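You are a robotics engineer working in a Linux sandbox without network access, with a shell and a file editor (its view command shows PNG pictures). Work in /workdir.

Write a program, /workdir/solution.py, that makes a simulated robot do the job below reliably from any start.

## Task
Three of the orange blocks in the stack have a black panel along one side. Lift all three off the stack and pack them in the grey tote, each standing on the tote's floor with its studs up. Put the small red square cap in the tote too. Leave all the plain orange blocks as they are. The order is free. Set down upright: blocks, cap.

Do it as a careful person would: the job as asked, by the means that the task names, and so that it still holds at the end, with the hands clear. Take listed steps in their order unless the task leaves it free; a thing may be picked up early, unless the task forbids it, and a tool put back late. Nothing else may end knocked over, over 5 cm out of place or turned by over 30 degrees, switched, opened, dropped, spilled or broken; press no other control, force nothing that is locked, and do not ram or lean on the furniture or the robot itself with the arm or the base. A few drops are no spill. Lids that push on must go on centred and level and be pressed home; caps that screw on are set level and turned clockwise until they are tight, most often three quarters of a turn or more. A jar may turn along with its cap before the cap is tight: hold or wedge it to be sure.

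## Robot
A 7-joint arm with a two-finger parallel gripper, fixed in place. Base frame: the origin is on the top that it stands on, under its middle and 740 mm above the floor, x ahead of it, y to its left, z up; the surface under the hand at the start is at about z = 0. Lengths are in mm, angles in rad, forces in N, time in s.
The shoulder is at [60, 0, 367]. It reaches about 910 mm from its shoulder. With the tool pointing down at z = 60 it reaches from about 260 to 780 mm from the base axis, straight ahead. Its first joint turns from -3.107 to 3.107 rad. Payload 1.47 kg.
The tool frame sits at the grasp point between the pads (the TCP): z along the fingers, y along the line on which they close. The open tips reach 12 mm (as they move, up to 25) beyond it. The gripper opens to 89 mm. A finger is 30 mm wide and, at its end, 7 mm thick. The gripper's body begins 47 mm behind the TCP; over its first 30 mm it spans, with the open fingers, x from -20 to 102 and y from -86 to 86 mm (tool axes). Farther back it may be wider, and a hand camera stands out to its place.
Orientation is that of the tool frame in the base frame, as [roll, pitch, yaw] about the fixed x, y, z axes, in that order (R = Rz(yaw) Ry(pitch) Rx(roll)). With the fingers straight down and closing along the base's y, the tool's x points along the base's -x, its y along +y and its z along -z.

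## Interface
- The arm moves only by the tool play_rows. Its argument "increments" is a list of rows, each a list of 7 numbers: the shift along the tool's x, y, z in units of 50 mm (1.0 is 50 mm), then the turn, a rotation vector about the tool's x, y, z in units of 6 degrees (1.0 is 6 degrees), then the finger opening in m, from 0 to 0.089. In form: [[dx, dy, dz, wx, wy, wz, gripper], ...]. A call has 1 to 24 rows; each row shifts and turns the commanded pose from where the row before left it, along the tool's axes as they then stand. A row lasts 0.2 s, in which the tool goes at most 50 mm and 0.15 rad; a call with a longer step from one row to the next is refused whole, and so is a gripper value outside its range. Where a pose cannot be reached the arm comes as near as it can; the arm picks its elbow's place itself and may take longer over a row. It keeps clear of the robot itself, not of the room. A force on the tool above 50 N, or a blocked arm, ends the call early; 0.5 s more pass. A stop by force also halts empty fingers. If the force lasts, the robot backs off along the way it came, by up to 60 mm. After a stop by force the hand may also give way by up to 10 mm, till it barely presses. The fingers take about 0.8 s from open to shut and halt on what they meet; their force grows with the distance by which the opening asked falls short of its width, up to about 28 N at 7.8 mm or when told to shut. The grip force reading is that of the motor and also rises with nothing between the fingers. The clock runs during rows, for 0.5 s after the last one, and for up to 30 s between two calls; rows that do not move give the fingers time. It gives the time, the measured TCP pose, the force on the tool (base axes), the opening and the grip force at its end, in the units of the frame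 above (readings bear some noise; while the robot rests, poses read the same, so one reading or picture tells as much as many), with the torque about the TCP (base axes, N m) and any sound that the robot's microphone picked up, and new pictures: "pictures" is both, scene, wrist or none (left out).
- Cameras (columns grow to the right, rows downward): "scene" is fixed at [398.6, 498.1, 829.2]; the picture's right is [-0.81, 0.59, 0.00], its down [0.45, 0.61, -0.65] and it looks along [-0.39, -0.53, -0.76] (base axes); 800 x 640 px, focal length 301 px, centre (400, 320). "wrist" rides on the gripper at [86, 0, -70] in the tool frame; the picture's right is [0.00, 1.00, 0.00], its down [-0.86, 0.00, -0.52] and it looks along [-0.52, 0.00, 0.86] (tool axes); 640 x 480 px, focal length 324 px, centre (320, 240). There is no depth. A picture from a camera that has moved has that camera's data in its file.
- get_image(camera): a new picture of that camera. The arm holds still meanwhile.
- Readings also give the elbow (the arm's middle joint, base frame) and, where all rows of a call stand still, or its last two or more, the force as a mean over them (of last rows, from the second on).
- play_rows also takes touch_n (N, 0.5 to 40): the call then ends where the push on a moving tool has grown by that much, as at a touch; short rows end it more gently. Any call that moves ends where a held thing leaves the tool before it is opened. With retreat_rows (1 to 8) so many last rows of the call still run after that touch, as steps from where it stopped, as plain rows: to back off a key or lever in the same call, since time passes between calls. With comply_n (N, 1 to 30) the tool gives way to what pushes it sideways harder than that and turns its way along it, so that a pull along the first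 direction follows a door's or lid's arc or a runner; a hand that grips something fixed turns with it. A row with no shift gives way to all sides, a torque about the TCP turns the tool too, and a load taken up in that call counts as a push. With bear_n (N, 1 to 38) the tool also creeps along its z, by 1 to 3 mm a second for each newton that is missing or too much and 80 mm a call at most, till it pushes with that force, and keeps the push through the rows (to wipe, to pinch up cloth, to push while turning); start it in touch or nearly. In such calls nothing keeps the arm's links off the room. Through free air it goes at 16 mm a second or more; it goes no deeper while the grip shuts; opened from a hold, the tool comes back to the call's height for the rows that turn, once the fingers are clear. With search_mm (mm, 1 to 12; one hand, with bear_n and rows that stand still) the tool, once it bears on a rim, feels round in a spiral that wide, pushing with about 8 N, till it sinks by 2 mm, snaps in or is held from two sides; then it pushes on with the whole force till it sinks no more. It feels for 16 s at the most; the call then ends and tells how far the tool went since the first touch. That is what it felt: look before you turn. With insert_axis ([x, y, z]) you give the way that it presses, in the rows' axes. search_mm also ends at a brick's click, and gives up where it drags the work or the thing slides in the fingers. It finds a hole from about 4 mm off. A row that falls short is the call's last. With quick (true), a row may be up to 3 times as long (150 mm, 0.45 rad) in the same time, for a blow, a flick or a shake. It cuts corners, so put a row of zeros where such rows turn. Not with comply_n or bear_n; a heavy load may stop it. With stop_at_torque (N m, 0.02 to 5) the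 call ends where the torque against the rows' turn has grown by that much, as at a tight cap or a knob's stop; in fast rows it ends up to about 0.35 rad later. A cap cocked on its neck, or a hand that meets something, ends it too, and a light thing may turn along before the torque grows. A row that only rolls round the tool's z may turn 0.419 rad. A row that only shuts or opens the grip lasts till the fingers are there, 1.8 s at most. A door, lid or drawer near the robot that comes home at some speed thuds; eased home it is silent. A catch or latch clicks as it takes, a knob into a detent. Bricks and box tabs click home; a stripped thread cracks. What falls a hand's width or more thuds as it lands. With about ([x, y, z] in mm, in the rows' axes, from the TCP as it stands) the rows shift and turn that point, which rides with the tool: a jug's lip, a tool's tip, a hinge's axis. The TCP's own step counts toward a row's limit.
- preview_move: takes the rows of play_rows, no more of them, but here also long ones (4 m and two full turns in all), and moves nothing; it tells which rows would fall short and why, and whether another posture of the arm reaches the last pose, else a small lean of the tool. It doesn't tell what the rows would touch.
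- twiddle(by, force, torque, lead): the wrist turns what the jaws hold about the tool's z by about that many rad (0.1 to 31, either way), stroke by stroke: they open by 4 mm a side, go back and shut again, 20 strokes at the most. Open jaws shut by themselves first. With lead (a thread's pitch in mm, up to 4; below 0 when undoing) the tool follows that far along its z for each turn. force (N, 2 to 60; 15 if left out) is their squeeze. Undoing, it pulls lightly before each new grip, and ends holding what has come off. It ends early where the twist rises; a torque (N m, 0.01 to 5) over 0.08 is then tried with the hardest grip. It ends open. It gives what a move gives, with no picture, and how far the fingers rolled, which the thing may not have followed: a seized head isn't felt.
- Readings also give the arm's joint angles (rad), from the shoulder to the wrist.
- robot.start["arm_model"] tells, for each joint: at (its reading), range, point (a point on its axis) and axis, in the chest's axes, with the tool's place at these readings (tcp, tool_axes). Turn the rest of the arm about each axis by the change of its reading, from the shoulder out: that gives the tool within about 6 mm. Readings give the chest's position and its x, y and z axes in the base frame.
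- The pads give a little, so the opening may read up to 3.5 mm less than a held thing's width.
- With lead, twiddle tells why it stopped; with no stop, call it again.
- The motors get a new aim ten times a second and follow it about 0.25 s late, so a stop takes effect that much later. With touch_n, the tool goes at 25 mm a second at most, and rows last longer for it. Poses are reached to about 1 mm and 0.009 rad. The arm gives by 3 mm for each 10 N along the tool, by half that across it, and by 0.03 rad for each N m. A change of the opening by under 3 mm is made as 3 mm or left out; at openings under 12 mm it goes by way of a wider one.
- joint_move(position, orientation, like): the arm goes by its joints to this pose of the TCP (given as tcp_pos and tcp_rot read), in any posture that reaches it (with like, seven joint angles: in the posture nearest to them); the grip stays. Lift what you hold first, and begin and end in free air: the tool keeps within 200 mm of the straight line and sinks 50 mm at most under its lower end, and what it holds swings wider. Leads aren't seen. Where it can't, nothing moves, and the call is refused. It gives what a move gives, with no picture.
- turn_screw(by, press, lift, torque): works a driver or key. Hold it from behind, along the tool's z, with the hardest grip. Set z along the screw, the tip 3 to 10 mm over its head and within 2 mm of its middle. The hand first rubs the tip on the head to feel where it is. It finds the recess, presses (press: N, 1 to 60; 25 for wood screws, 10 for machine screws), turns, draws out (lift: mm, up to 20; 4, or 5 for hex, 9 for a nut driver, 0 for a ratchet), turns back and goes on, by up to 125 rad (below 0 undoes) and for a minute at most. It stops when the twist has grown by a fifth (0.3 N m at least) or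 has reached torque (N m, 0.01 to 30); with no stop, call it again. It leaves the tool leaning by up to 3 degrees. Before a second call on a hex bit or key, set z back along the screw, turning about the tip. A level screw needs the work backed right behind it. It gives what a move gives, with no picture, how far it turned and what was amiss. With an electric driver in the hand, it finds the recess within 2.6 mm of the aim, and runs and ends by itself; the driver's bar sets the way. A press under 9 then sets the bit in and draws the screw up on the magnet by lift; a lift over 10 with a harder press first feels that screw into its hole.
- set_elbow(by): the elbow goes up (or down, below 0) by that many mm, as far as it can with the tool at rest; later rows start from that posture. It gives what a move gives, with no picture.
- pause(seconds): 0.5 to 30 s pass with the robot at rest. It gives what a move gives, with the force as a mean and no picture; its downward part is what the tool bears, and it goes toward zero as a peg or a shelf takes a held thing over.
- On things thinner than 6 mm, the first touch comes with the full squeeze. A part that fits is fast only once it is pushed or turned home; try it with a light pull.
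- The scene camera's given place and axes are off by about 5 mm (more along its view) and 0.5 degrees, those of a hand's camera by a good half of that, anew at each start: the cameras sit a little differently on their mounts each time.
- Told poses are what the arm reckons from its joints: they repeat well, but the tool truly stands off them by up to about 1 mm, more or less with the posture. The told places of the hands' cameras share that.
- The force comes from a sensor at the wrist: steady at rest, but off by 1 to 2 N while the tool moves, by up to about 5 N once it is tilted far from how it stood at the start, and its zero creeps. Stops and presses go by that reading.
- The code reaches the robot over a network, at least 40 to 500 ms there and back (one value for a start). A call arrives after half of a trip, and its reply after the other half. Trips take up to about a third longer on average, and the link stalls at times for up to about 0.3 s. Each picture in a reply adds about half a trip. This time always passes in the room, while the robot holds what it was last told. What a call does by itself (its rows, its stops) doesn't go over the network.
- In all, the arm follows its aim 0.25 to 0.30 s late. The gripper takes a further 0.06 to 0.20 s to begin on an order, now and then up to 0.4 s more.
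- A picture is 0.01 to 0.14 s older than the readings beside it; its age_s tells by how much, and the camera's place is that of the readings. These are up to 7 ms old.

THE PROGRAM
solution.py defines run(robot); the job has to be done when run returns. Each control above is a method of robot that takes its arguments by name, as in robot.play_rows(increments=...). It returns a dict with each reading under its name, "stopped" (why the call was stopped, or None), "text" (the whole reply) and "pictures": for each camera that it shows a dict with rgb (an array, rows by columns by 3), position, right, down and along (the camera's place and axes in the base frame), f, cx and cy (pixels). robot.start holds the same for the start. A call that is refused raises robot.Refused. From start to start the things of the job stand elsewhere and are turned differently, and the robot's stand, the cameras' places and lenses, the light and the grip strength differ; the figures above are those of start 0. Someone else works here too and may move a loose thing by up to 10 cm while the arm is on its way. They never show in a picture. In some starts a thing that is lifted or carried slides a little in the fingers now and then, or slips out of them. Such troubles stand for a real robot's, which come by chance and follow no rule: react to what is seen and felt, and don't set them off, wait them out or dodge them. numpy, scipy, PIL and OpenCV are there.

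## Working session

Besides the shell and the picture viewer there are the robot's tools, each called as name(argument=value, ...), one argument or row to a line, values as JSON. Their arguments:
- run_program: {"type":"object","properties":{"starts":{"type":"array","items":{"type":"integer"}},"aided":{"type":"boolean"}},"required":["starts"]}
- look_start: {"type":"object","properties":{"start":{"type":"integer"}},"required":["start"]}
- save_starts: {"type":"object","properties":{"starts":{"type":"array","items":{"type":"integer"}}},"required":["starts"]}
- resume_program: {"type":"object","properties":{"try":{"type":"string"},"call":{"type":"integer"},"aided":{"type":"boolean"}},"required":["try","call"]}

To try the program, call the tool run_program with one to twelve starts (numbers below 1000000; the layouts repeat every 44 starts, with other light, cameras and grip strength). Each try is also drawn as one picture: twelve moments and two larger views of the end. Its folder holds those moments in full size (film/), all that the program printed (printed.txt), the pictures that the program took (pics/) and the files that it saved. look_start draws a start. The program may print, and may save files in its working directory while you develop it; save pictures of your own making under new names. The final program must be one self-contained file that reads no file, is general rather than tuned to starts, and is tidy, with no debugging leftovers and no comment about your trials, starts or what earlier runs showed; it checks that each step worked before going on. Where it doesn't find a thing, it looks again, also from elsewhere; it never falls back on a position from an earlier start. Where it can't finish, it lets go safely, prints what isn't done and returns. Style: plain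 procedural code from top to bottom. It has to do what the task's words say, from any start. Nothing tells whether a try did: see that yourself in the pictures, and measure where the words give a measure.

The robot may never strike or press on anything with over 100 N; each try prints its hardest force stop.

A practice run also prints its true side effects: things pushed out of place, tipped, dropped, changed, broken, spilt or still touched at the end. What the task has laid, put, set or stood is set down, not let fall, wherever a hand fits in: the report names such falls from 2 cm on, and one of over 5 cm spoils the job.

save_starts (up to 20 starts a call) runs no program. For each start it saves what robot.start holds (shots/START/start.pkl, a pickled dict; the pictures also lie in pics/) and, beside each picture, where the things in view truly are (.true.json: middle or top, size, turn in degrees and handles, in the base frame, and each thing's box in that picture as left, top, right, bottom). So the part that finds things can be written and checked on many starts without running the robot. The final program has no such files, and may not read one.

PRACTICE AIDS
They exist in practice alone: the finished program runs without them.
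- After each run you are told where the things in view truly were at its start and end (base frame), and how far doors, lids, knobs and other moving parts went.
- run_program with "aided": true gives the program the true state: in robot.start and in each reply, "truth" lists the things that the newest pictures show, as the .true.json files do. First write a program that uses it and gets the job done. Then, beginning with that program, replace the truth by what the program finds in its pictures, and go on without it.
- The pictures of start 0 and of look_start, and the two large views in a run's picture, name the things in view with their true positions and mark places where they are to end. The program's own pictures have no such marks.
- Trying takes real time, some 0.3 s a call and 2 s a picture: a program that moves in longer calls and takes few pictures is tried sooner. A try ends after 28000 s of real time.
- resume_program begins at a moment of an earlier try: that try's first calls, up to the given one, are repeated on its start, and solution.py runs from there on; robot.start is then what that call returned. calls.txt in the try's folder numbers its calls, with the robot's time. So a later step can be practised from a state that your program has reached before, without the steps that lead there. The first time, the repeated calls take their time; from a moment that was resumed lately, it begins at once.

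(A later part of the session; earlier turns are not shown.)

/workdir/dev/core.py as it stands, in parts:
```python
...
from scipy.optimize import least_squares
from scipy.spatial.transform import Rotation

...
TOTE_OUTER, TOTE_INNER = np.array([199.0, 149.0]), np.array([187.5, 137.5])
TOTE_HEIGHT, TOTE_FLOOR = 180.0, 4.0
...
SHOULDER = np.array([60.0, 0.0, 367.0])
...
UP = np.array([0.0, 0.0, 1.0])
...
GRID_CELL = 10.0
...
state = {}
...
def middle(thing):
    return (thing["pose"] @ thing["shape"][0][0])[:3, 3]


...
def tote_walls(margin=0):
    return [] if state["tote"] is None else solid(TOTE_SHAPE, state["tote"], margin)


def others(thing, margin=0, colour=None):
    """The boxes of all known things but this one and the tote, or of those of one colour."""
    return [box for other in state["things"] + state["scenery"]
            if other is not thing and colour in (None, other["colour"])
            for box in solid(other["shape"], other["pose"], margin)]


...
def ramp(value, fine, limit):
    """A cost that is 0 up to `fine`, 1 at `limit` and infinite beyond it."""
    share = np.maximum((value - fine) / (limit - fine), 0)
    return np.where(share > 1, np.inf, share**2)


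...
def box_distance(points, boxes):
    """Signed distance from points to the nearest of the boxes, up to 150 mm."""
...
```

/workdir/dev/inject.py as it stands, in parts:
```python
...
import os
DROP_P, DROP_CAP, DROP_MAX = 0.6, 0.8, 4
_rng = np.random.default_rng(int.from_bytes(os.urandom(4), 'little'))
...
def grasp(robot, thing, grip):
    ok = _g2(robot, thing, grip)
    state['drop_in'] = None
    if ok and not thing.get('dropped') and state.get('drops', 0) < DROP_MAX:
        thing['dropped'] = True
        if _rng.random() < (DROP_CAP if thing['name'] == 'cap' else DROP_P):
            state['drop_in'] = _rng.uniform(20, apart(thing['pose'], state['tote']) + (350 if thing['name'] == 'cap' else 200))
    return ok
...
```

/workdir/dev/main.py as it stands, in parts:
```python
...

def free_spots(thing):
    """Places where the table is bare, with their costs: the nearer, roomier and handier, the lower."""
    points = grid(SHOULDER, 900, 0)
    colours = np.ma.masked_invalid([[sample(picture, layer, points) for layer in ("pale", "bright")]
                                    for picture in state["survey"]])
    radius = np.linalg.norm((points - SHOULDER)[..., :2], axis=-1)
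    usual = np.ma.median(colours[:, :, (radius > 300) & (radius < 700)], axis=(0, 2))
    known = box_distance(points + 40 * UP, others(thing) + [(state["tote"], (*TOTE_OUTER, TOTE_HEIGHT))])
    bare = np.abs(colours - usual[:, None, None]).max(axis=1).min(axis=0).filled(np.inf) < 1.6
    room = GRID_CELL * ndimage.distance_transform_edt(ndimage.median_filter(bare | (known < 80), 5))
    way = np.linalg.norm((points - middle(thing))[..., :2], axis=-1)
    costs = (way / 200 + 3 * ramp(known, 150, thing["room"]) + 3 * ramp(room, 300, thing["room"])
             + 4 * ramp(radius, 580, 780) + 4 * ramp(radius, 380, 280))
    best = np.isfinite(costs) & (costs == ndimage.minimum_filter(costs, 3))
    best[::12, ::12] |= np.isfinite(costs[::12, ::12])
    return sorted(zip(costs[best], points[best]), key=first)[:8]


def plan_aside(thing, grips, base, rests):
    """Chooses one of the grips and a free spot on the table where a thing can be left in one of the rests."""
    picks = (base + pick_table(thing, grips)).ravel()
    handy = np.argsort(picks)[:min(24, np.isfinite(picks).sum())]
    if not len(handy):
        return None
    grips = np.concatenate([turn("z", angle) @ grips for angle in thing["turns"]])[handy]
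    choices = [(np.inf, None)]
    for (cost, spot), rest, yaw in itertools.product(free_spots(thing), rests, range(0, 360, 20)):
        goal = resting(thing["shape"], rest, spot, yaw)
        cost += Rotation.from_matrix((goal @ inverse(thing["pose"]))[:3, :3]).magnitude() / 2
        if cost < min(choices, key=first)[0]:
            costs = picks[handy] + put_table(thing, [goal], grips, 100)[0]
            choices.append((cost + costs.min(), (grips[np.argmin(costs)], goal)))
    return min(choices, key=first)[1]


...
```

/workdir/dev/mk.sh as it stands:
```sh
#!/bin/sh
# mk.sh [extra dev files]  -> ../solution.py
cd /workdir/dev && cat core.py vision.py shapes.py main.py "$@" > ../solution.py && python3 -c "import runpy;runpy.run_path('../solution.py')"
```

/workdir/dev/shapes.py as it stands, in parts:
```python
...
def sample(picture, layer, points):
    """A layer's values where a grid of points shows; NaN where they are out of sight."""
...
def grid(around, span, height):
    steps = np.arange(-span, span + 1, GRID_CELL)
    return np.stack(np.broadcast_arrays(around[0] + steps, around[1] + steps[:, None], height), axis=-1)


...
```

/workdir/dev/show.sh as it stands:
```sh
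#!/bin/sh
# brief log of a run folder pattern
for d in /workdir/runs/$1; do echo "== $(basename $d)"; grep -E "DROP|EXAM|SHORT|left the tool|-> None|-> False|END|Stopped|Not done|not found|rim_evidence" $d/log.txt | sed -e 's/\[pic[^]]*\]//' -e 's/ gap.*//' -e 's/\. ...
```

View /tmp/a.png

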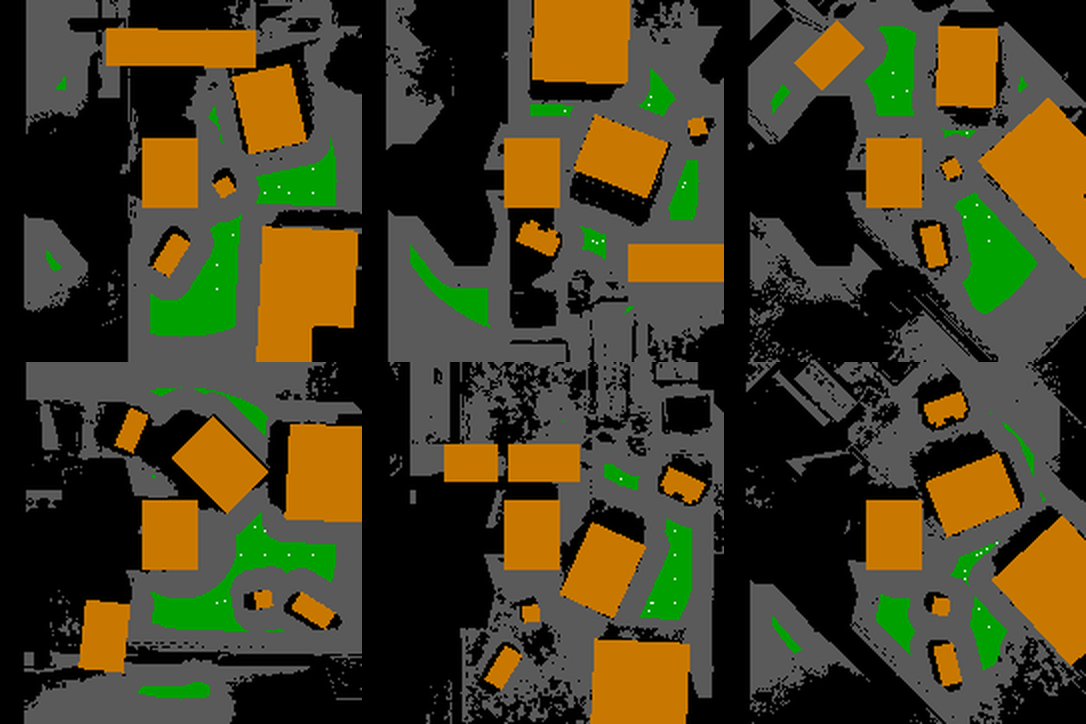

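```bash
cd /workdir/dev && python3 - <<'E'
s=open('main.py').read()
a=s.index('def free_spots('); b=s.index('def plan_aside(')
s=s[:a]+'''def free_spots(thing):
    """Places amid the known things where the table is bare, with their costs: low for near, roomy and handy ones."""
    points = grid(SHOULDER, 1000, 0)
    boxes = others(thing) + [(state["tote"], (*TOTE_OUTER, TOTE_HEIGHT))]
    hull = ConvexHull([frame[:2, 3] for frame, _ in others(None) + tote_walls()]).equations
    amid = (points[..., :2] @ hull[:, :2].T + hull[:, 2]).max(axis=-1) < 80
    room = box_distance(points + 40 * UP, boxes)
    colours = np.array([[sample(picture, layer, points) for layer in ("pale", "bright")]
                        for picture in state["survey"]])
    usual = np.nanmedian(colours[:, :, amid & (room > 80)], axis=(0, 2))
    bare = np.fmin.reduce(np.abs(colours - usual[:, None, None]).max(axis=1)) < 1.6
    clear = GRID_CELL * ndimage.distance_transform_edt(ndimage.median_filter(bare | (room < 80), 5))
    radius, way = (np.linalg.norm((points - centre)[..., :2], axis=-1) for centre in (SHOULDER, middle(thing)))
    costs = (np.where(amid, way / 200, np.inf) + 3 * ramp(room, 150, thing["room"])
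             + 3 * ramp(clear, 300, thing["room"]) + 4 * ramp(radius, 580, 780) + 4 * ramp(radius, 380, 280))
    best = costs == ndimage.minimum_filter(costs, 5)
    best[::12, ::12] = True
    return sorted(zip(costs[best], points[best]), key=first)[:8]


'''+s[b:]
s=s.replace('''in itertools.product(free_spots(thing), rests, range(0, 360, 20)):''','''in itertools.product(free_spots(thing), rests, range(0, 360, 20)):''')
open('main.py','w').write(s)
s=open('core.py').read()
s=s.replace("from scipy.spatial.transform","from scipy.spatial import ConvexHull\nfrom scipy.spatial.transform")
open('core.py','w').write(s)
s=open('inject.py').read()
s=s.replace("DROP_P, DROP_CAP, DROP_MAX = 0.6, 0.8, 4","DROP_P, DROP_CAP, DROP_MAX = 0.6, 1, 4").replace("_rng.uniform(20, ","_rng.uniform(120 if thing['name'] == 'cap' else 50, ")
open('inject.py','w').write(s)
E
./mk.sh trace.py inject.py
```

```text
(no output)
```

run_program(
  starts=[15,17],
  aided=true,
)

```text
start 15: the program ran to its end; ended at 678 s after 255 calls; force stops 0; side effects: none; picture: runs/023_start15/film.png
truly, at the start (base frame, mm): star block middle [735.0, 264.0, 222.0], turned 132.0 degrees; crate top [370.0, 569.0, 4.0], turned -92.0 degrees; star block middle [584.0, 127.0, 222.0], turned 132.0 degrees; star block middle [653.0, 50.0, 222.0], turned 132.0 degrees; cap marker middle [293.0, 60.0, 47.0], turned -156.0 degrees
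truly, at the end (base frame, mm): star block middle [435.0, 630.0, 68.0], turned 178.0 degrees; crate top [370.0, 569.0, 4.0], turned -92.0 degrees; star block middle [311.0, 633.0, 68.0], turned 177.0 degrees; star block middle [376.0, 456.0, 68.0], turned 87.0 degrees; cap marker middle [325.0, 459.0, 153.0], turned 88.0 degrees; grey tote middle [370.0, 569.0, 90.0], turned -92.0 degrees

start 17: the program ran to its end; ended at 500 s after 201 calls; force stops 0; side effects: star blockb2 was dropped, not set down; star block was let fall 20 cm into its place; picture: runs/023_start17/film.png
truly, at the start (base frame, mm): star block middle [633.0, 606.0, 222.0], turned 177.0 degrees; crate top [96.0, 430.0, 4.0], turned 93.0 degrees; star block middle [623.0, 402.0, 222.0], turned 177.0 degrees; star block middle [726.0, 397.0, 222.0], turned 177.0 degrees; cap marker middle [320.0, -65.0, 47.0], turned -72.0 degrees; grey tote middle [96.0, 430.0, 90.0], turned 93.0 degrees
truly, at the end (base frame, mm): star block middle [34.0, 363.0, 68.0], turned 3.0 degrees; crate top [96.0, 430.0, 4.0], turned 93.0 degrees; star block middle [99.0, 540.0, 68.0], turned -88.0 degrees; star block middle [162.0, 369.0, 68.0], turned -177.0 degrees; cap marker middle [164.0, 319.0, 153.0], turned 3.0 degrees; grey tote middle [96.0, 430.0, 90.0], turned 93.0 degrees
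```

```bash
cd /workdir/dev && ./show.sh '023*' | uniq | head -70
```

```text
== 023_start15
   DROP block <373 456 279 h177 t0> 0
112 c49 lower( block:stacked<583 125 260 h42 t0> <373 456 105 h177 t0> 15) -> False
   EXAM block [323 486  50. ] got [339 478  67] 0 true ([339, 479, 68], 0)
   STOP 76 [389, 476, 192] 16 [0, 0, 0] stopped in row 6: the held thing left the tool; the commanded pose is  []
   SHORT 76 <389 476 192 h87 t180> goal <389 476 353 h87 t180> [ 0.923  0.511  0.049  1.747 -0.033  0.883 -0.543]
   EXAM block [319 488  50. ] got [336 477  67] 0 true ([337, 478, 68], 0)
343 c140 grasp( cap:standing<293 59 94 h24 t0> <0 -39 -13 h-0 t150>) -> False
350 c144 refit( cap:standing<293 59 94 h24 t0> <293 59 94 h24 t0>) -> None
391 c163 rim_evidence( <333 19 94 h24 t0>) -> 0.61
391 c163 rim_evidence( <333 19 0 h24 t180>) -> 0.00
   EXAM cap [333   9  50. ] got [333  19  47. ] 0 true ([334, 20, 47], 0)
   DROP cap <351 205 322 h24 t0> 0
516 c202 rim_evidence(list6 <359 10 43 h18 t90>) -> 0.08
516 c202 rim_evidence(list6 <329 99 43 h18 t90>) -> -0.13
   EXAM cap [341  55  50. ] got [344  54  43. ] 90 true ([345, 55, 43], 90)
624 c237 rim_evidence( <479 -190 94 h40 t0>) -> 0.67
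624 c237 rim_evidence( <479 -190 0 h40 t180>) -> 0.00
   EXAM cap [ 479 -209   50. ] got [ 479 -190   47. ] 0 true ([480, -189, 47], 0)
END ['block:packed<376 456 105 h-2 t0> x1', 'block:packed<310 633 105 h87 t0> x3', 'block:packed<433 627 105 h87 t0> x1', 'cap:packed<326 459 199 h177
== 023_start17
   DROP block <82 539 261 h-177 t0> 0
129 c53 lower( block:stacked<622 397 260 h86 t0> <82 538 105 h-177 t0> 15) -> False
   SHORT 70 <-27 635 510 h107 t151> goal <-64 667 510 h101 t150> [ 1.744  0.859  0.791  0.407 -1.168  1.95  -0.023]
   EXAM block [112.  548  50. ] got [111 540  67] 0 true ([112, 541, 68], 0)
   DROP cap <187 297 309 h85 t0> 0
361 c148 rim_evidence(list6 <203 289 174 h76 t90>) -> -0.13
361 c148 rim_evidence(list6 <112 311 175 h76 t90>) -> 0.03
   EXAM cap [147 287 150. ] got [157 300 174] 90 true ([158, 303, 174], 90)
452 c183 rim_evidence( <388 318 94 h39 t0>) -> 0.35
452 c183 rim_evidence( <388 318 0 h39 t180>) -> 0.00
   EXAM cap [390 319  50. ] got [388 318  47. ] 0 true ([389, 321, 47], 0)
END ['block:packed<161 368 105 h92 t0> x1', 'block:packed<99 539 105 h2 t0> x2', 'block:packed<37 365 105 h-87 t0> x1', 'cap:packed<163 318 199 h92 t0
```

```bash
cd /workdir/dev; wc -l *.py; cat core.py
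```

```text
    98 aided.py
    50 base.py
   456 core.py
   325 core_v1.py
   403 core_v2.py
    10 data.py
    34 exp1.py
    20 exp2.py
    29 inject.py
    33 lib.py
   546 main.py
   392 main_v2.py
     8 mont.py
    20 pack.py
     4 quiet.py
   130 shapes.py
    21 sweep.py
    11 t1.py
    24 t10.py
    21 t11.py
    14 t12.py
    21 t2.py
     7 t3.py
     8 t4.py
     7 t5.py
    19 t6.py
     8 t7.py
    12 t8.py
    15 t9.py
    52 trace.py
    16 u.py
   201 vision.py
   197 vision_v1.py
  3212 total
"""Packs the three panelled blocks and the red cap into the grey tote.

The tote's floor has room for the three blocks only, so the cap, which has a
socket underneath, is stood on one of their studs. Lengths are in mm. A pose is
a 4 x 4 matrix in the base frame.
"""
import itertools
import operator

import cv2
import numpy as np
from scipy import ndimage
from scipy.optimize import least_squares
from scipy.spatial import ConvexHull
from scipy.spatial.transform import Rotation

# A block's frame lies in the middle of its top face, x along its length.
BLOCK_HALF = np.array([101.5, 50.7])
BLOCK_HEIGHT = 101.6
STUD_X, STUD_HEIGHT, STUD_WIDTH = 50.5, 25.4, 54.0
SOCKET_WIDTH, WEB_WIDTH = 60.0, 41.0
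STACK_TOP, STACK_PITCH = 260.6, np.array([204.7, 103.2])
# The frames of the tote and the cap lie in the middle of their rims.
TOTE_OUTER, TOTE_INNER = np.array([199.0, 149.0]), np.array([187.5, 137.5])
TOTE_HEIGHT, TOTE_FLOOR = 180.0, 4.0
CAP_HALF, CAP_WALL, CAP_HEIGHT = 43.0, 8.0, 94.0

# Ways to fill the tote: x, y and heading of each block in the tote's frame.
LAYOUTS = [[(112, 0, 90), (-61.5, 62, 0), (-61.5, -62, 0)],
           [(-112, 0, 90), (61.5, 62, 0), (61.5, -62, 0)],
           [(-118, 0, 90), (0, 0, 90), (118, 0, 90)]]

SHOULDER = np.array([60.0, 0.0, 367.0])
UPPER_ARM, FOREARM, WRIST_OFFSET, HAND_LENGTH = 297.7, 351.2, 76.0, 247.0
CAMERA_AT = np.array([86.0, 0.0, -70.0])
CAMERA_ALONG = np.array([-0.5175, 0.0, 0.8557])
UP = np.array([0.0, 0.0, 1.0])
CORNER_SIGNS = np.array(list(itertools.product((-1, 1), repeat=3)))
TRAVEL_HEIGHT, CARRY_HEIGHT, HOVER_HEIGHT, STACK_LIFT = 380.0, 228.0, 215.0, 60.0
FULL_OPENING, PICK_PLAY, PUT_PLAY = 89.0, 21.0, 12.0
TRIES = 8
GRID_CELL = 10.0
MISFIT_LIMIT = 1.0
LEVEL, ANY_WAY = [0, 1, 5], [0, 1, 2, 3, 4, 5]

# The newest readings and what is known about the room.
state = {}


# ---------------------------------------------------------------- geometry

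def pose(position=(0, 0, 0), yaw=0.0):
    """An upright pose, its heading in degrees."""
    result = turn("z", yaw)
    result[:3, 3] = position
    return result


def turn(axis, degrees):
    return nudge(degrees * np.eye(6)[3 + "xyz".index(axis)])


def nudge(change):
    """The pose made of a shift and a rotation vector in degrees."""
    result = np.eye(4)
    result[:3, :3] = cv2.Rodrigues(np.radians(change[3:]))[0]
    result[:3, 3] = change[:3]
    return result


def shifted(poses, offset):
    result = np.array(poses, float)
    result[..., :3, 3] += offset
    return result


def carried(frame, points):
    """Points given in a frame (or in each of several), in its parent's frame."""
    return np.asarray(points, float) @ np.swapaxes(frame[..., :3, :3], -1, -2) + frame[..., None, :3, 3]


def heading(frame):
    return np.degrees(np.arctan2(frame[1, 0], frame[0, 0]))


def tilt(frame):
    return np.degrees(np.arccos(np.clip(frame[2, 2], -1, 1)))


def apart(one, other):
    """Level distance between two poses."""
    return np.linalg.norm(one[:2, 3] - other[:2, 3])


def unit(vectors):
    return vectors / (np.linalg.norm(vectors, axis=-1, keepdims=True) + 1e-9)


def dot(a, b):
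    return np.sum(a * b, axis=-1)


def wrapped(angle, period=2 * np.pi):
    return (angle + period / 2) % period - period / 2


inverse = np.linalg.inv
first = operator.itemgetter(0)


# ---------------------------------------------------------------- shapes

# A shape is a list of boxes (pose, half sizes); the first one is the thing's body.
BLOCK_SHAPE = [(pose((0, 0, -BLOCK_HEIGHT / 2)), (*BLOCK_HALF, BLOCK_HEIGHT / 2)),
               (pose((-STUD_X, 0, 0)), (24.5, 24.5, STUD_HEIGHT)), (pose((STUD_X, 0, 0)), (24.5, 24.5, STUD_HEIGHT))]
CAP_SHAPE = [(pose((0, 0, -CAP_HEIGHT / 2)), (CAP_HALF, CAP_HALF, CAP_HEIGHT / 2))]
TOTE_SHAPE = [wall for x, y in ((TOTE_OUTER + TOTE_INNER) / 2, -(TOTE_OUTER + TOTE_INNER) / 2)
              for wall in ((pose((x, 0, -TOTE_HEIGHT / 2)), (7, TOTE_OUTER[1], TOTE_HEIGHT / 2)),
                           (pose((0, y, -TOTE_HEIGHT / 2)), (TOTE_OUTER[0], 7, TOTE_HEIGHT / 2)))]
STAND_SHAPE = [(pose((2, 40, 50)), (140, 175, 50)), (pose((-100, 170, 600)), (30, 30, 600)),
               (pose((60, 0, 250)), (65, 65, 180))]

# The ways a thing can come to rest: how it is tipped, and the headings that look different.
BLOCK = {"name": "block", "shape": BLOCK_SHAPE, "colour": "orange", "fill": 0.1, "turns": (0, 180),
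         "sag": 0.3, "room": 115,
         "rests": [(turn(axis, tip), yaw) for axis, tip in (("x", 0), ("x", 90), ("y", 90), ("x", 180))
                   for yaw in range(0, 360 if tip == 90 else 180, 45)]}
CAP = {"name": "cap", "shape": CAP_SHAPE, "colour": "red", "fill": 0.7, "turns": (0, 90, 180, 270),
       "sag": 0, "room": 70,
       "rests": [(turn("x", tip), yaw) for tip in (0, 90) for yaw in range(0, 90 + tip, 30)]}


def solid(shape, frame, margin=0):
    """The boxes of a shape at a pose, grown by a margin."""
    return [(frame @ part, np.add(half, margin)) for part, half in shape]


def corners(box):
    return carried(box[0], CORNER_SIGNS * box[1])


def lowest(shape, frame):
    return min(corners(box)[:, 2].min() for box in solid(shape, frame))


def skin(shape, frame):
    """Points spread over a shape's body."""
    body, half = solid(shape, frame)[0]
    return carried(body, np.array(list(itertools.product((-1, -0.5, 0, 0.5, 1), (-1, 0, 1), (-1, 0, 1)))) * half)


def middle(thing):
    return (thing["pose"] @ thing["shape"][0][0])[:3, 3]


def in_tote(point):
    return bool(np.all(np.abs(carried(inverse(state["tote"]), [point])[0, :2]) < TOTE_INNER))


def tote_walls(margin=0):
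    return [] if state["tote"] is None else solid(TOTE_SHAPE, state["tote"], margin)


def others(thing, margin=0, colour=None):
    """The boxes of all known things but this one and the tote, or of those of one colour."""
    return [box for other in state["things"] + state["scenery"]
            if other is not thing and colour in (None, other["colour"])
            for box in solid(other["shape"], other["pose"], margin)]


# ---------------------------------------------------------------- arm model

def postures(tools):
    """Elbow-up joint angles for tool poses, with the places of elbow and wrist."""
    axis = tools[:, :3, 2]
    flange = tools[:, :3, 3] - HAND_LENGTH * axis - SHOULDER
    forearm = unit(flange * [1, 1, 0])
    for _ in range(20):
        offset = unit(forearm - dot(forearm, axis)[:, None] * axis)
        wrist = flange - WRIST_OFFSET * offset
        out = unit(wrist * [1, 1, 0])
        reach = np.clip(np.linalg.norm(wrist, axis=1), 60, UPPER_ARM + FOREARM - 0.5)
        slope = np.arctan2(wrist[:, 2], dot(wrist, out))
        upper = slope + np.arccos((UPPER_ARM**2 + reach**2 - FOREARM**2) / (2 * UPPER_ARM * reach))
        lower = slope - np.arccos((FOREARM**2 + reach**2 - UPPER_ARM**2) / (2 * FOREARM * reach)) - 0.2225
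        forearm = out * np.cos(lower)[:, None] + UP * np.sin(lower)[:, None]
    side = np.cross(UP, out)
    hinge = unit(np.cross(forearm, axis))
    shoulder = np.pi / 2 - upper - 0.1773
    joints = np.stack([np.arctan2(out[:, 1], out[:, 0]), shoulder, 0 * shoulder, np.pi / 2 - shoulder - lower,
                       np.arctan2(dot(np.cross(side, hinge), forearm), dot(side, hinge)),
                       np.arccos(np.clip(dot(forearm, axis), -1, 1)),
                       np.arctan2(-dot(offset, tools[:, :3, 1]), dot(offset, tools[:, :3, 0]))], axis=1)
    elbow = UPPER_ARM * (out * np.cos(upper)[:, None] + UP * np.sin(upper)[:, None])
    return joints, elbow + SHOULDER, wrist + SHOULDER


def ramp(value, fine, limit):
    """A cost that is 0 up to `fine`, 1 at `limit` and infinite beyond it."""
    share = np.maximum((value - fine) / (limit - fine), 0)
    return np.where(share > 1, np.inf, share**2)


def strain(tools):
    """How awkward tool poses are for the arm; infinite where out of its reach."""
    joints, _, wrist = postures(tools)
    reach = np.linalg.norm(wrist - SHOULDER, axis=1)
    return (ramp(reach, 625, 645) + ramp(reach, 300, 245)
            + ramp(np.linalg.norm((wrist - SHOULDER)[:, :2], axis=1), 220, 150)
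            + ramp(joints[:, 0], 1.75, 1.95) + ramp(joints[:, 0], -1.9, -2.3) + ramp(joints[:, 1], -0.5, -0.9)
            + ramp(np.abs(joints[:, 4]), 1.0, 2.0)
            + ramp(joints[:, 5], 0.6, 0.25) + ramp(joints[:, 5], 1.9, 2.3)
            + ramp(np.abs(joints[:, 6]), 2.4, 2.9))


def tip_length(gap):
    """How far the finger tips stand beyond the TCP at this opening."""
    return np.sqrt(55**2 - (gap / 2 - 9)**2) - 30


def hand_balls(gap):
    """Balls (x, y, z, radius in the tool frame) that outline the hand."""
    balls = [(90, 0, -79, 19), (60, 0, -102, 10), (-43, 0, -88, 17), (-43, 0, -108, 17),
             (0, 0, -160, 42), (0, 0, -200, 45), (0, 0, -245, 50)]
    for side in (-1, 1):
        balls += [(x, side * (gap / 2 + 5), z, 5) for x in (-11, 11) for z in (tip_length(gap) - 5, 0)]
        balls += [(0, side * (gap / 2 + 10), -22, 13), (0, side * (0.42 * gap + 32), -38, 9),
                  (0, side * (0.34 * gap + 49), -53, 7), (0, side * 29, -68, 27),
                  (0, side * 22, -100, 33), (0, side * 12, -130, 38)]
    return np.array(balls, float)


def box_distance(points, boxes):
    """Signed distance from points to the nearest of the boxes, up to 150 mm."""
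    nearest = np.full(points.shape[:-1], 150.0)
    low, high = points.reshape(-1, 3).min(axis=0), points.reshape(-1, 3).max(axis=0)
    for frame, half in boxes:
        if np.linalg.norm(np.clip(frame[:3, 3], low, high) - frame[:3, 3]) < np.linalg.norm(half) + 150:
            over = np.abs((points - frame[:3, 3]) @ frame[:3, :3]) - half
            distance = np.linalg.norm(np.maximum(over, 0), axis=-1) + np.minimum(over.max(axis=-1), 0)
            nearest = np.minimum(nearest, distance)
    return nearest


def clearance(tools, gap, boxes):
    """Least distance of hand and forearm from the boxes and the table, for each tool pose."""
    balls = hand_balls(gap)
    _, elbow, wrist = postures(tools)
    arm = np.stack([wrist + share * (elbow - wrist) for share in (0, 0.25, 0.5, 0.75)], axis=1)
    points = np.concatenate([carried(tools, balls[:, :3]), arm], axis=1)
    radii = np.concatenate([balls[:, 3], [62, 62, 70, 80]])
    return (np.minimum(box_distance(points, boxes), points[..., 2]) - radii).min(axis=1)


# ---------------------------------------------------------------- grips

def stud_grip(side, lean, roll):
    """The tool's pose in a block's frame, closing lengthwise on the stud at +x."""
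    grip = turn("y", roll) @ turn("z", 90 * side) @ turn("x", 180) @ turn("y", lean)
    tip = tip_length(STUD_WIDTH)
    corners = carried(grip, [(x, y, tip) for x in (-15, 15) for y in (-33, 33)])
    contact = carried(grip, [(-np.clip(lean, -11, 11), 0, tip)])[0]
    return shifted(grip, (STUD_X - contact[0], -contact[1], 1.5 - corners[:, 2].min()))


def wall_grip(side, lean, mouth, wall):
    """The tool's pose closing along x on a wall, with a finger as deep in the mouth beside it as it fits."""
    cos, tan = np.cos(np.radians(lean)), np.tan(np.radians(abs(lean))) + 1e-9
    deep = min(40 * cos, (mouth - 10 - 15 / cos - 15 * cos) / tan)
    ahead = np.sign(lean) * (15 / cos + deep * tan - 15 * cos) / 2
    return (turn("z", 90 * side) @ pose((ahead, 0, -deep)) @ turn("x", 180) @ turn("y", lean)
            @ pose((0, 0, -tip_length(wall))))


def top_grips(thing):
    """Grips on a block's stud or the cap's rim, with their costs. Leaning ones serve what is far, near or tipped."""
    tipped = tilt(thing["pose"]) > 30
    if thing["name"] == "cap":
        choices = list(itertools.product((-1, 1), (-48, -30, -15, 0, 15, 25, 35, 42, 48), [0]))
        grips = [pose((CAP_HALF - CAP_WALL / 2, 0, 0)) @ wall_grip(side, lean, 2 * (CAP_HALF - CAP_WALL), CAP_WALL)
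                 for side, lean, _ in choices]
    else:
        choices = list(itertools.product((-1, 1), range(-90, 91, 15), [0]) if tipped else
                       itertools.product((-1, 1), (-15, 0, 15, 25, 35, 44), (-3, 0, 3, 5, 7, 9)))
        grips = [stud_grip(*choice) for choice in choices]
    costs = [0 if tipped else (lean != 0) + (lean / 35)**2 + (roll / 4)**2 for _, lean, roll in choices]
    return np.array(grips), np.array(costs)


def spare_grips(thing):
    """Grips for when the top can't be had: on the web between a block's sockets, or round the whole cap."""
    if thing["name"] == "block":
        return np.array([turn("x", 180) @ pose((0, 0, BLOCK_HEIGHT)) @ wall_grip(side, lean, SOCKET_WIDTH, WEB_WIDTH)
                         for side in (-1, 1) for lean in range(-45, 46, 15)]), 0
    grips = np.array([pose((0, 0, -CAP_HEIGHT / 2), 90) @ turn("y", lean) for lean in range(0, 360, 15)])
    reach = np.abs(grips[:, :3, 2]) @ CAP_SHAPE[0][1]
    grips = shifted(grips, (24 - reach)[:, None] * grips[:, :3, 2])
    return grips, 3 * (1 + (thing["pose"] @ grips)[:, 2, 2])


def span(thing, grips):
    """How wide a thing is between the fingers in a grip, or in several of one sort."""
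    grip = grips.reshape(-1, 4, 4)[0]
    if thing["name"] == "block":
        return STUD_WIDTH if grip[2, 3] > 0 else WEB_WIDTH
    return CAP_WALL if abs(grip[:3, 3] @ grip[:3, 1]) > 1 else 2 * CAP_HALF


def opening(thing, grips, play):
    return min(span(thing, grips) + play, FULL_OPENING)


def drawn_off(thing, grips):
    """Grips drawn back so far that the opened fingers can rise freely: off a block's face or out of a mouth."""
    width = span(thing, grips)
    return grips @ pose((0, 0, -52)) if width < STUD_WIDTH else shifted(grips, 12 * UP * (width == STUD_WIDTH))


def grip_costs(thing, frame, grips, play, lift):
    """What it costs to hold a thing at this pose by each grip, to come and go, and to be `lift` above."""
    tools, boxes = frame @ grips, tote_walls() + others(thing)
    room = np.min([clearance(poses, opening(thing, grips, play), boxes)
                   for poses in (tools, frame @ drawn_off(thing, grips), shifted(tools, UP * lift / 2))], axis=0)
    return (np.maximum(strain(tools), strain(frame @ drawn_off(thing, grips))) + strain(shifted(tools, UP * lift))
            + 2 * ramp(room, 18, 5))


def slot_poses(tote, slot):
    """Both ways round for a block in a slot; a crosswise one leaves room for the knuckles."""
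    x, y, yaw = slot
    level = TOTE_FLOOR + BLOCK_HEIGHT - TOTE_HEIGHT
    return [tote @ pose((x, y, level), yaw + flip) @ pose((-9 if yaw else 0, 0, 0)) for flip in (0, 180)]


# ---------------------------------------------------------------- motion

def note(reply):
    tool = np.eye(4)
    tool[:3, :3] = Rotation.from_euler("xyz", reply["tcp_rot"]).as_matrix()
    tool[:3, 3] = reply["tcp_pos"]
    state.update(tool=tool, gap=reply["finger_gap"], joints=np.array(reply["joint angles"]),
                 force=np.array(reply.get("mean force", reply["wrist_force"])))
    return reply


def follow(robot, path, **options):
    """Plays a path of tool poses, one row each; tells whether the tool got to its end without a stop."""
    while path:
        rows, last = [], state["tool"]
        for tool in path[:24]:
            step = inverse(last) @ tool
            spin = Rotation.from_matrix(step[:3, :3]).as_rotvec(degrees=True)
            rows.append([*(step[:3, 3] / 50).tolist(), *(spin / 6).tolist(), state["opening"] / 1000])
            last = tool
        reply = note(robot.play_rows(increments=rows, **options))
        miss = inverse(last) @ state["tool"]
        if reply["stopped"] or np.linalg.norm(miss[:3, 3]) > 6 or Rotation.from_matrix(miss[:3, :3]).magnitude() > 0.05:
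            return False
        path = path[24:] and line(state["tool"], path[24], 48) + path[25:]
    return True


def line(start, goal, step):
    spin = Rotation.from_matrix(start[:3, :3].T @ goal[:3, :3]).as_rotvec()
    way = goal[:3, 3] - start[:3, 3]
    count = int(max(np.linalg.norm(way) / step, np.linalg.norm(spin) / 0.14)) + 1
    path = []
    for share in np.arange(1, count + 1) / count:
        tool = shifted(start, share * way)
        tool[:3, :3] = start[:3, :3] @ Rotation.from_rotvec(share * spin).as_matrix()
        path.append(tool)
    return path


def move(robot, goal, step=25, **options):
    """Goes straight to a tool pose; tells whether it got there without a stop."""
    return follow(robot, line(state["tool"], goal, step), **options)


def set_fingers(robot, opening):
    state["opening"] = opening
    follow(robot, [state["tool"]] * 3)


def arc(start, goal):
    """An eased path round the shoulder that turns the hand the way its last joint allows."""
    ends = np.array([start, goal])
    places = ends[:, :3, 3] - SHOULDER * [1, 1, 0]
    radius, bearing = np.hypot(places[:, 0], places[:, 1]), np.arctan2(places[:, 1], places[:, 0])
    joints = postures(ends)[0]
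    expected = np.diff(joints[:, 0] - joints[:, 6])[0]
    change = goal[:3, :3] @ start[:3, :3].T
    spin = expected + wrapped(np.arctan2(change[1, 0] - change[0, 1], change[0, 0] + change[1, 1]) - expected)
    rest = (Rotation.from_rotvec(-spin * UP) * Rotation.from_matrix(change)).as_rotvec()
    length = np.linalg.norm([np.ptp(radius), radius.max() * np.ptp(bearing), np.ptp(places[:, 2])])
    count = int(1.5 * max(length / 45, (abs(spin) + np.linalg.norm(rest)) / 0.13)) + 2
    path = []
    for time in np.arange(1, count + 1) / count:
        share = time * time * (3 - 2 * time)
        mix = np.array([1 - share, share])
        tool = pose((SHOULDER[0] + mix @ radius * np.cos(mix @ bearing),
                     mix @ radius * np.sin(mix @ bearing), mix @ places[:, 2]))
        rotation = Rotation.from_rotvec(share * spin * UP) * Rotation.from_rotvec(share * rest)
        tool[:3, :3] = rotation.as_matrix() @ start[:3, :3]
        path.append(tool)
    return path


def swing(robot, goal):
    """Goes to a tool pose by the joints, ending with the elbow up, or else along an arc."""
    try:
        reply = note(robot.joint_move(position=goal[:3, 3].tolist(),
                                      orientation=Rotation.from_matrix(goal[:3, :3]).as_euler("xyz").tolist(),
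                                      like=postures(goal[None])[0][0].tolist()))
    except robot.Refused:
        return follow(robot, arc(state["tool"], goal))
    return not reply["stopped"]


def raised(tool, height):
    """A tool pose brought up to a height, and in or out as far as the arm's reach asks."""
    steps = np.arange(-300, 151, 10)
    offsets = UP * max(height - tool[2, 3], 0) + steps[:, None] * unit((tool[:3, 3] - SHOULDER) * [1, 1, 0])
    tools = shifted([tool] * len(steps), offsets)
    return tools[np.argmin(np.minimum(strain(tools), 1e3) + (steps / 40)**2)]


def travel(robot, goal):
    """Takes the hand to a pose, passing above everything and feeling its way down."""
    for height in (TRAVEL_HEIGHT, TRAVEL_HEIGHT + 130):
        start, end = (raised(tool, height) if tool[2, 3] < height - 5 else tool for tool in (state["tool"], goal))
        if clearance(np.array(arc(start, end)), FULL_OPENING, others(state["held"])).min() > 50:
            break
    if start is not state["tool"]:
        move(robot, start)
    return swing(robot, end) and (end is goal or move(robot, goal, touch_n=8))


def view_pose(target, distance, twist=0, aside=0, outward=0):
    """An easy tool pose from which the hand camera looks down at a point.

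    The camera is turned by about `twist` round its line of sight, which leans by about `aside` and `outward`.
    """
    bearing = np.degrees(np.arctan2(target[1], target[0] - SHOULDER[0]))
    sight = CAMERA_ALONG if state["held"] is None else UP
    downward = turn("x", 180) @ turn("y", np.degrees(np.arccos(sight[2])))
    tools, costs = [], []
    for yaw, slant, lean in itertools.product(range(-135, 136, 45), range(-40, 61, 10), {aside, aside / 2, 0}):
        tool = turn("z", bearing) @ turn("y", -slant) @ turn("x", lean) @ turn("z", yaw) @ downward
        for scale in (0.85, 1, 1.25, 1.6):
            tools.append(shifted(tool, target - tool[:3, :3] @ (CAMERA_AT + scale * distance * sight)))
            costs.append(((slant - outward) / 22)**2 + ((lean - aside) / 8)**2 + ((yaw - twist) / 35)**2
                         + 5 * abs(scale - 1))
    tools = np.array(tools)
    costs += strain(tools) + ramp(clearance(tools, FULL_OPENING, tote_walls() + others(state["held"])), 80, 40)
    return tools[np.argmin(costs)] if np.isfinite(costs.min()) else None
```

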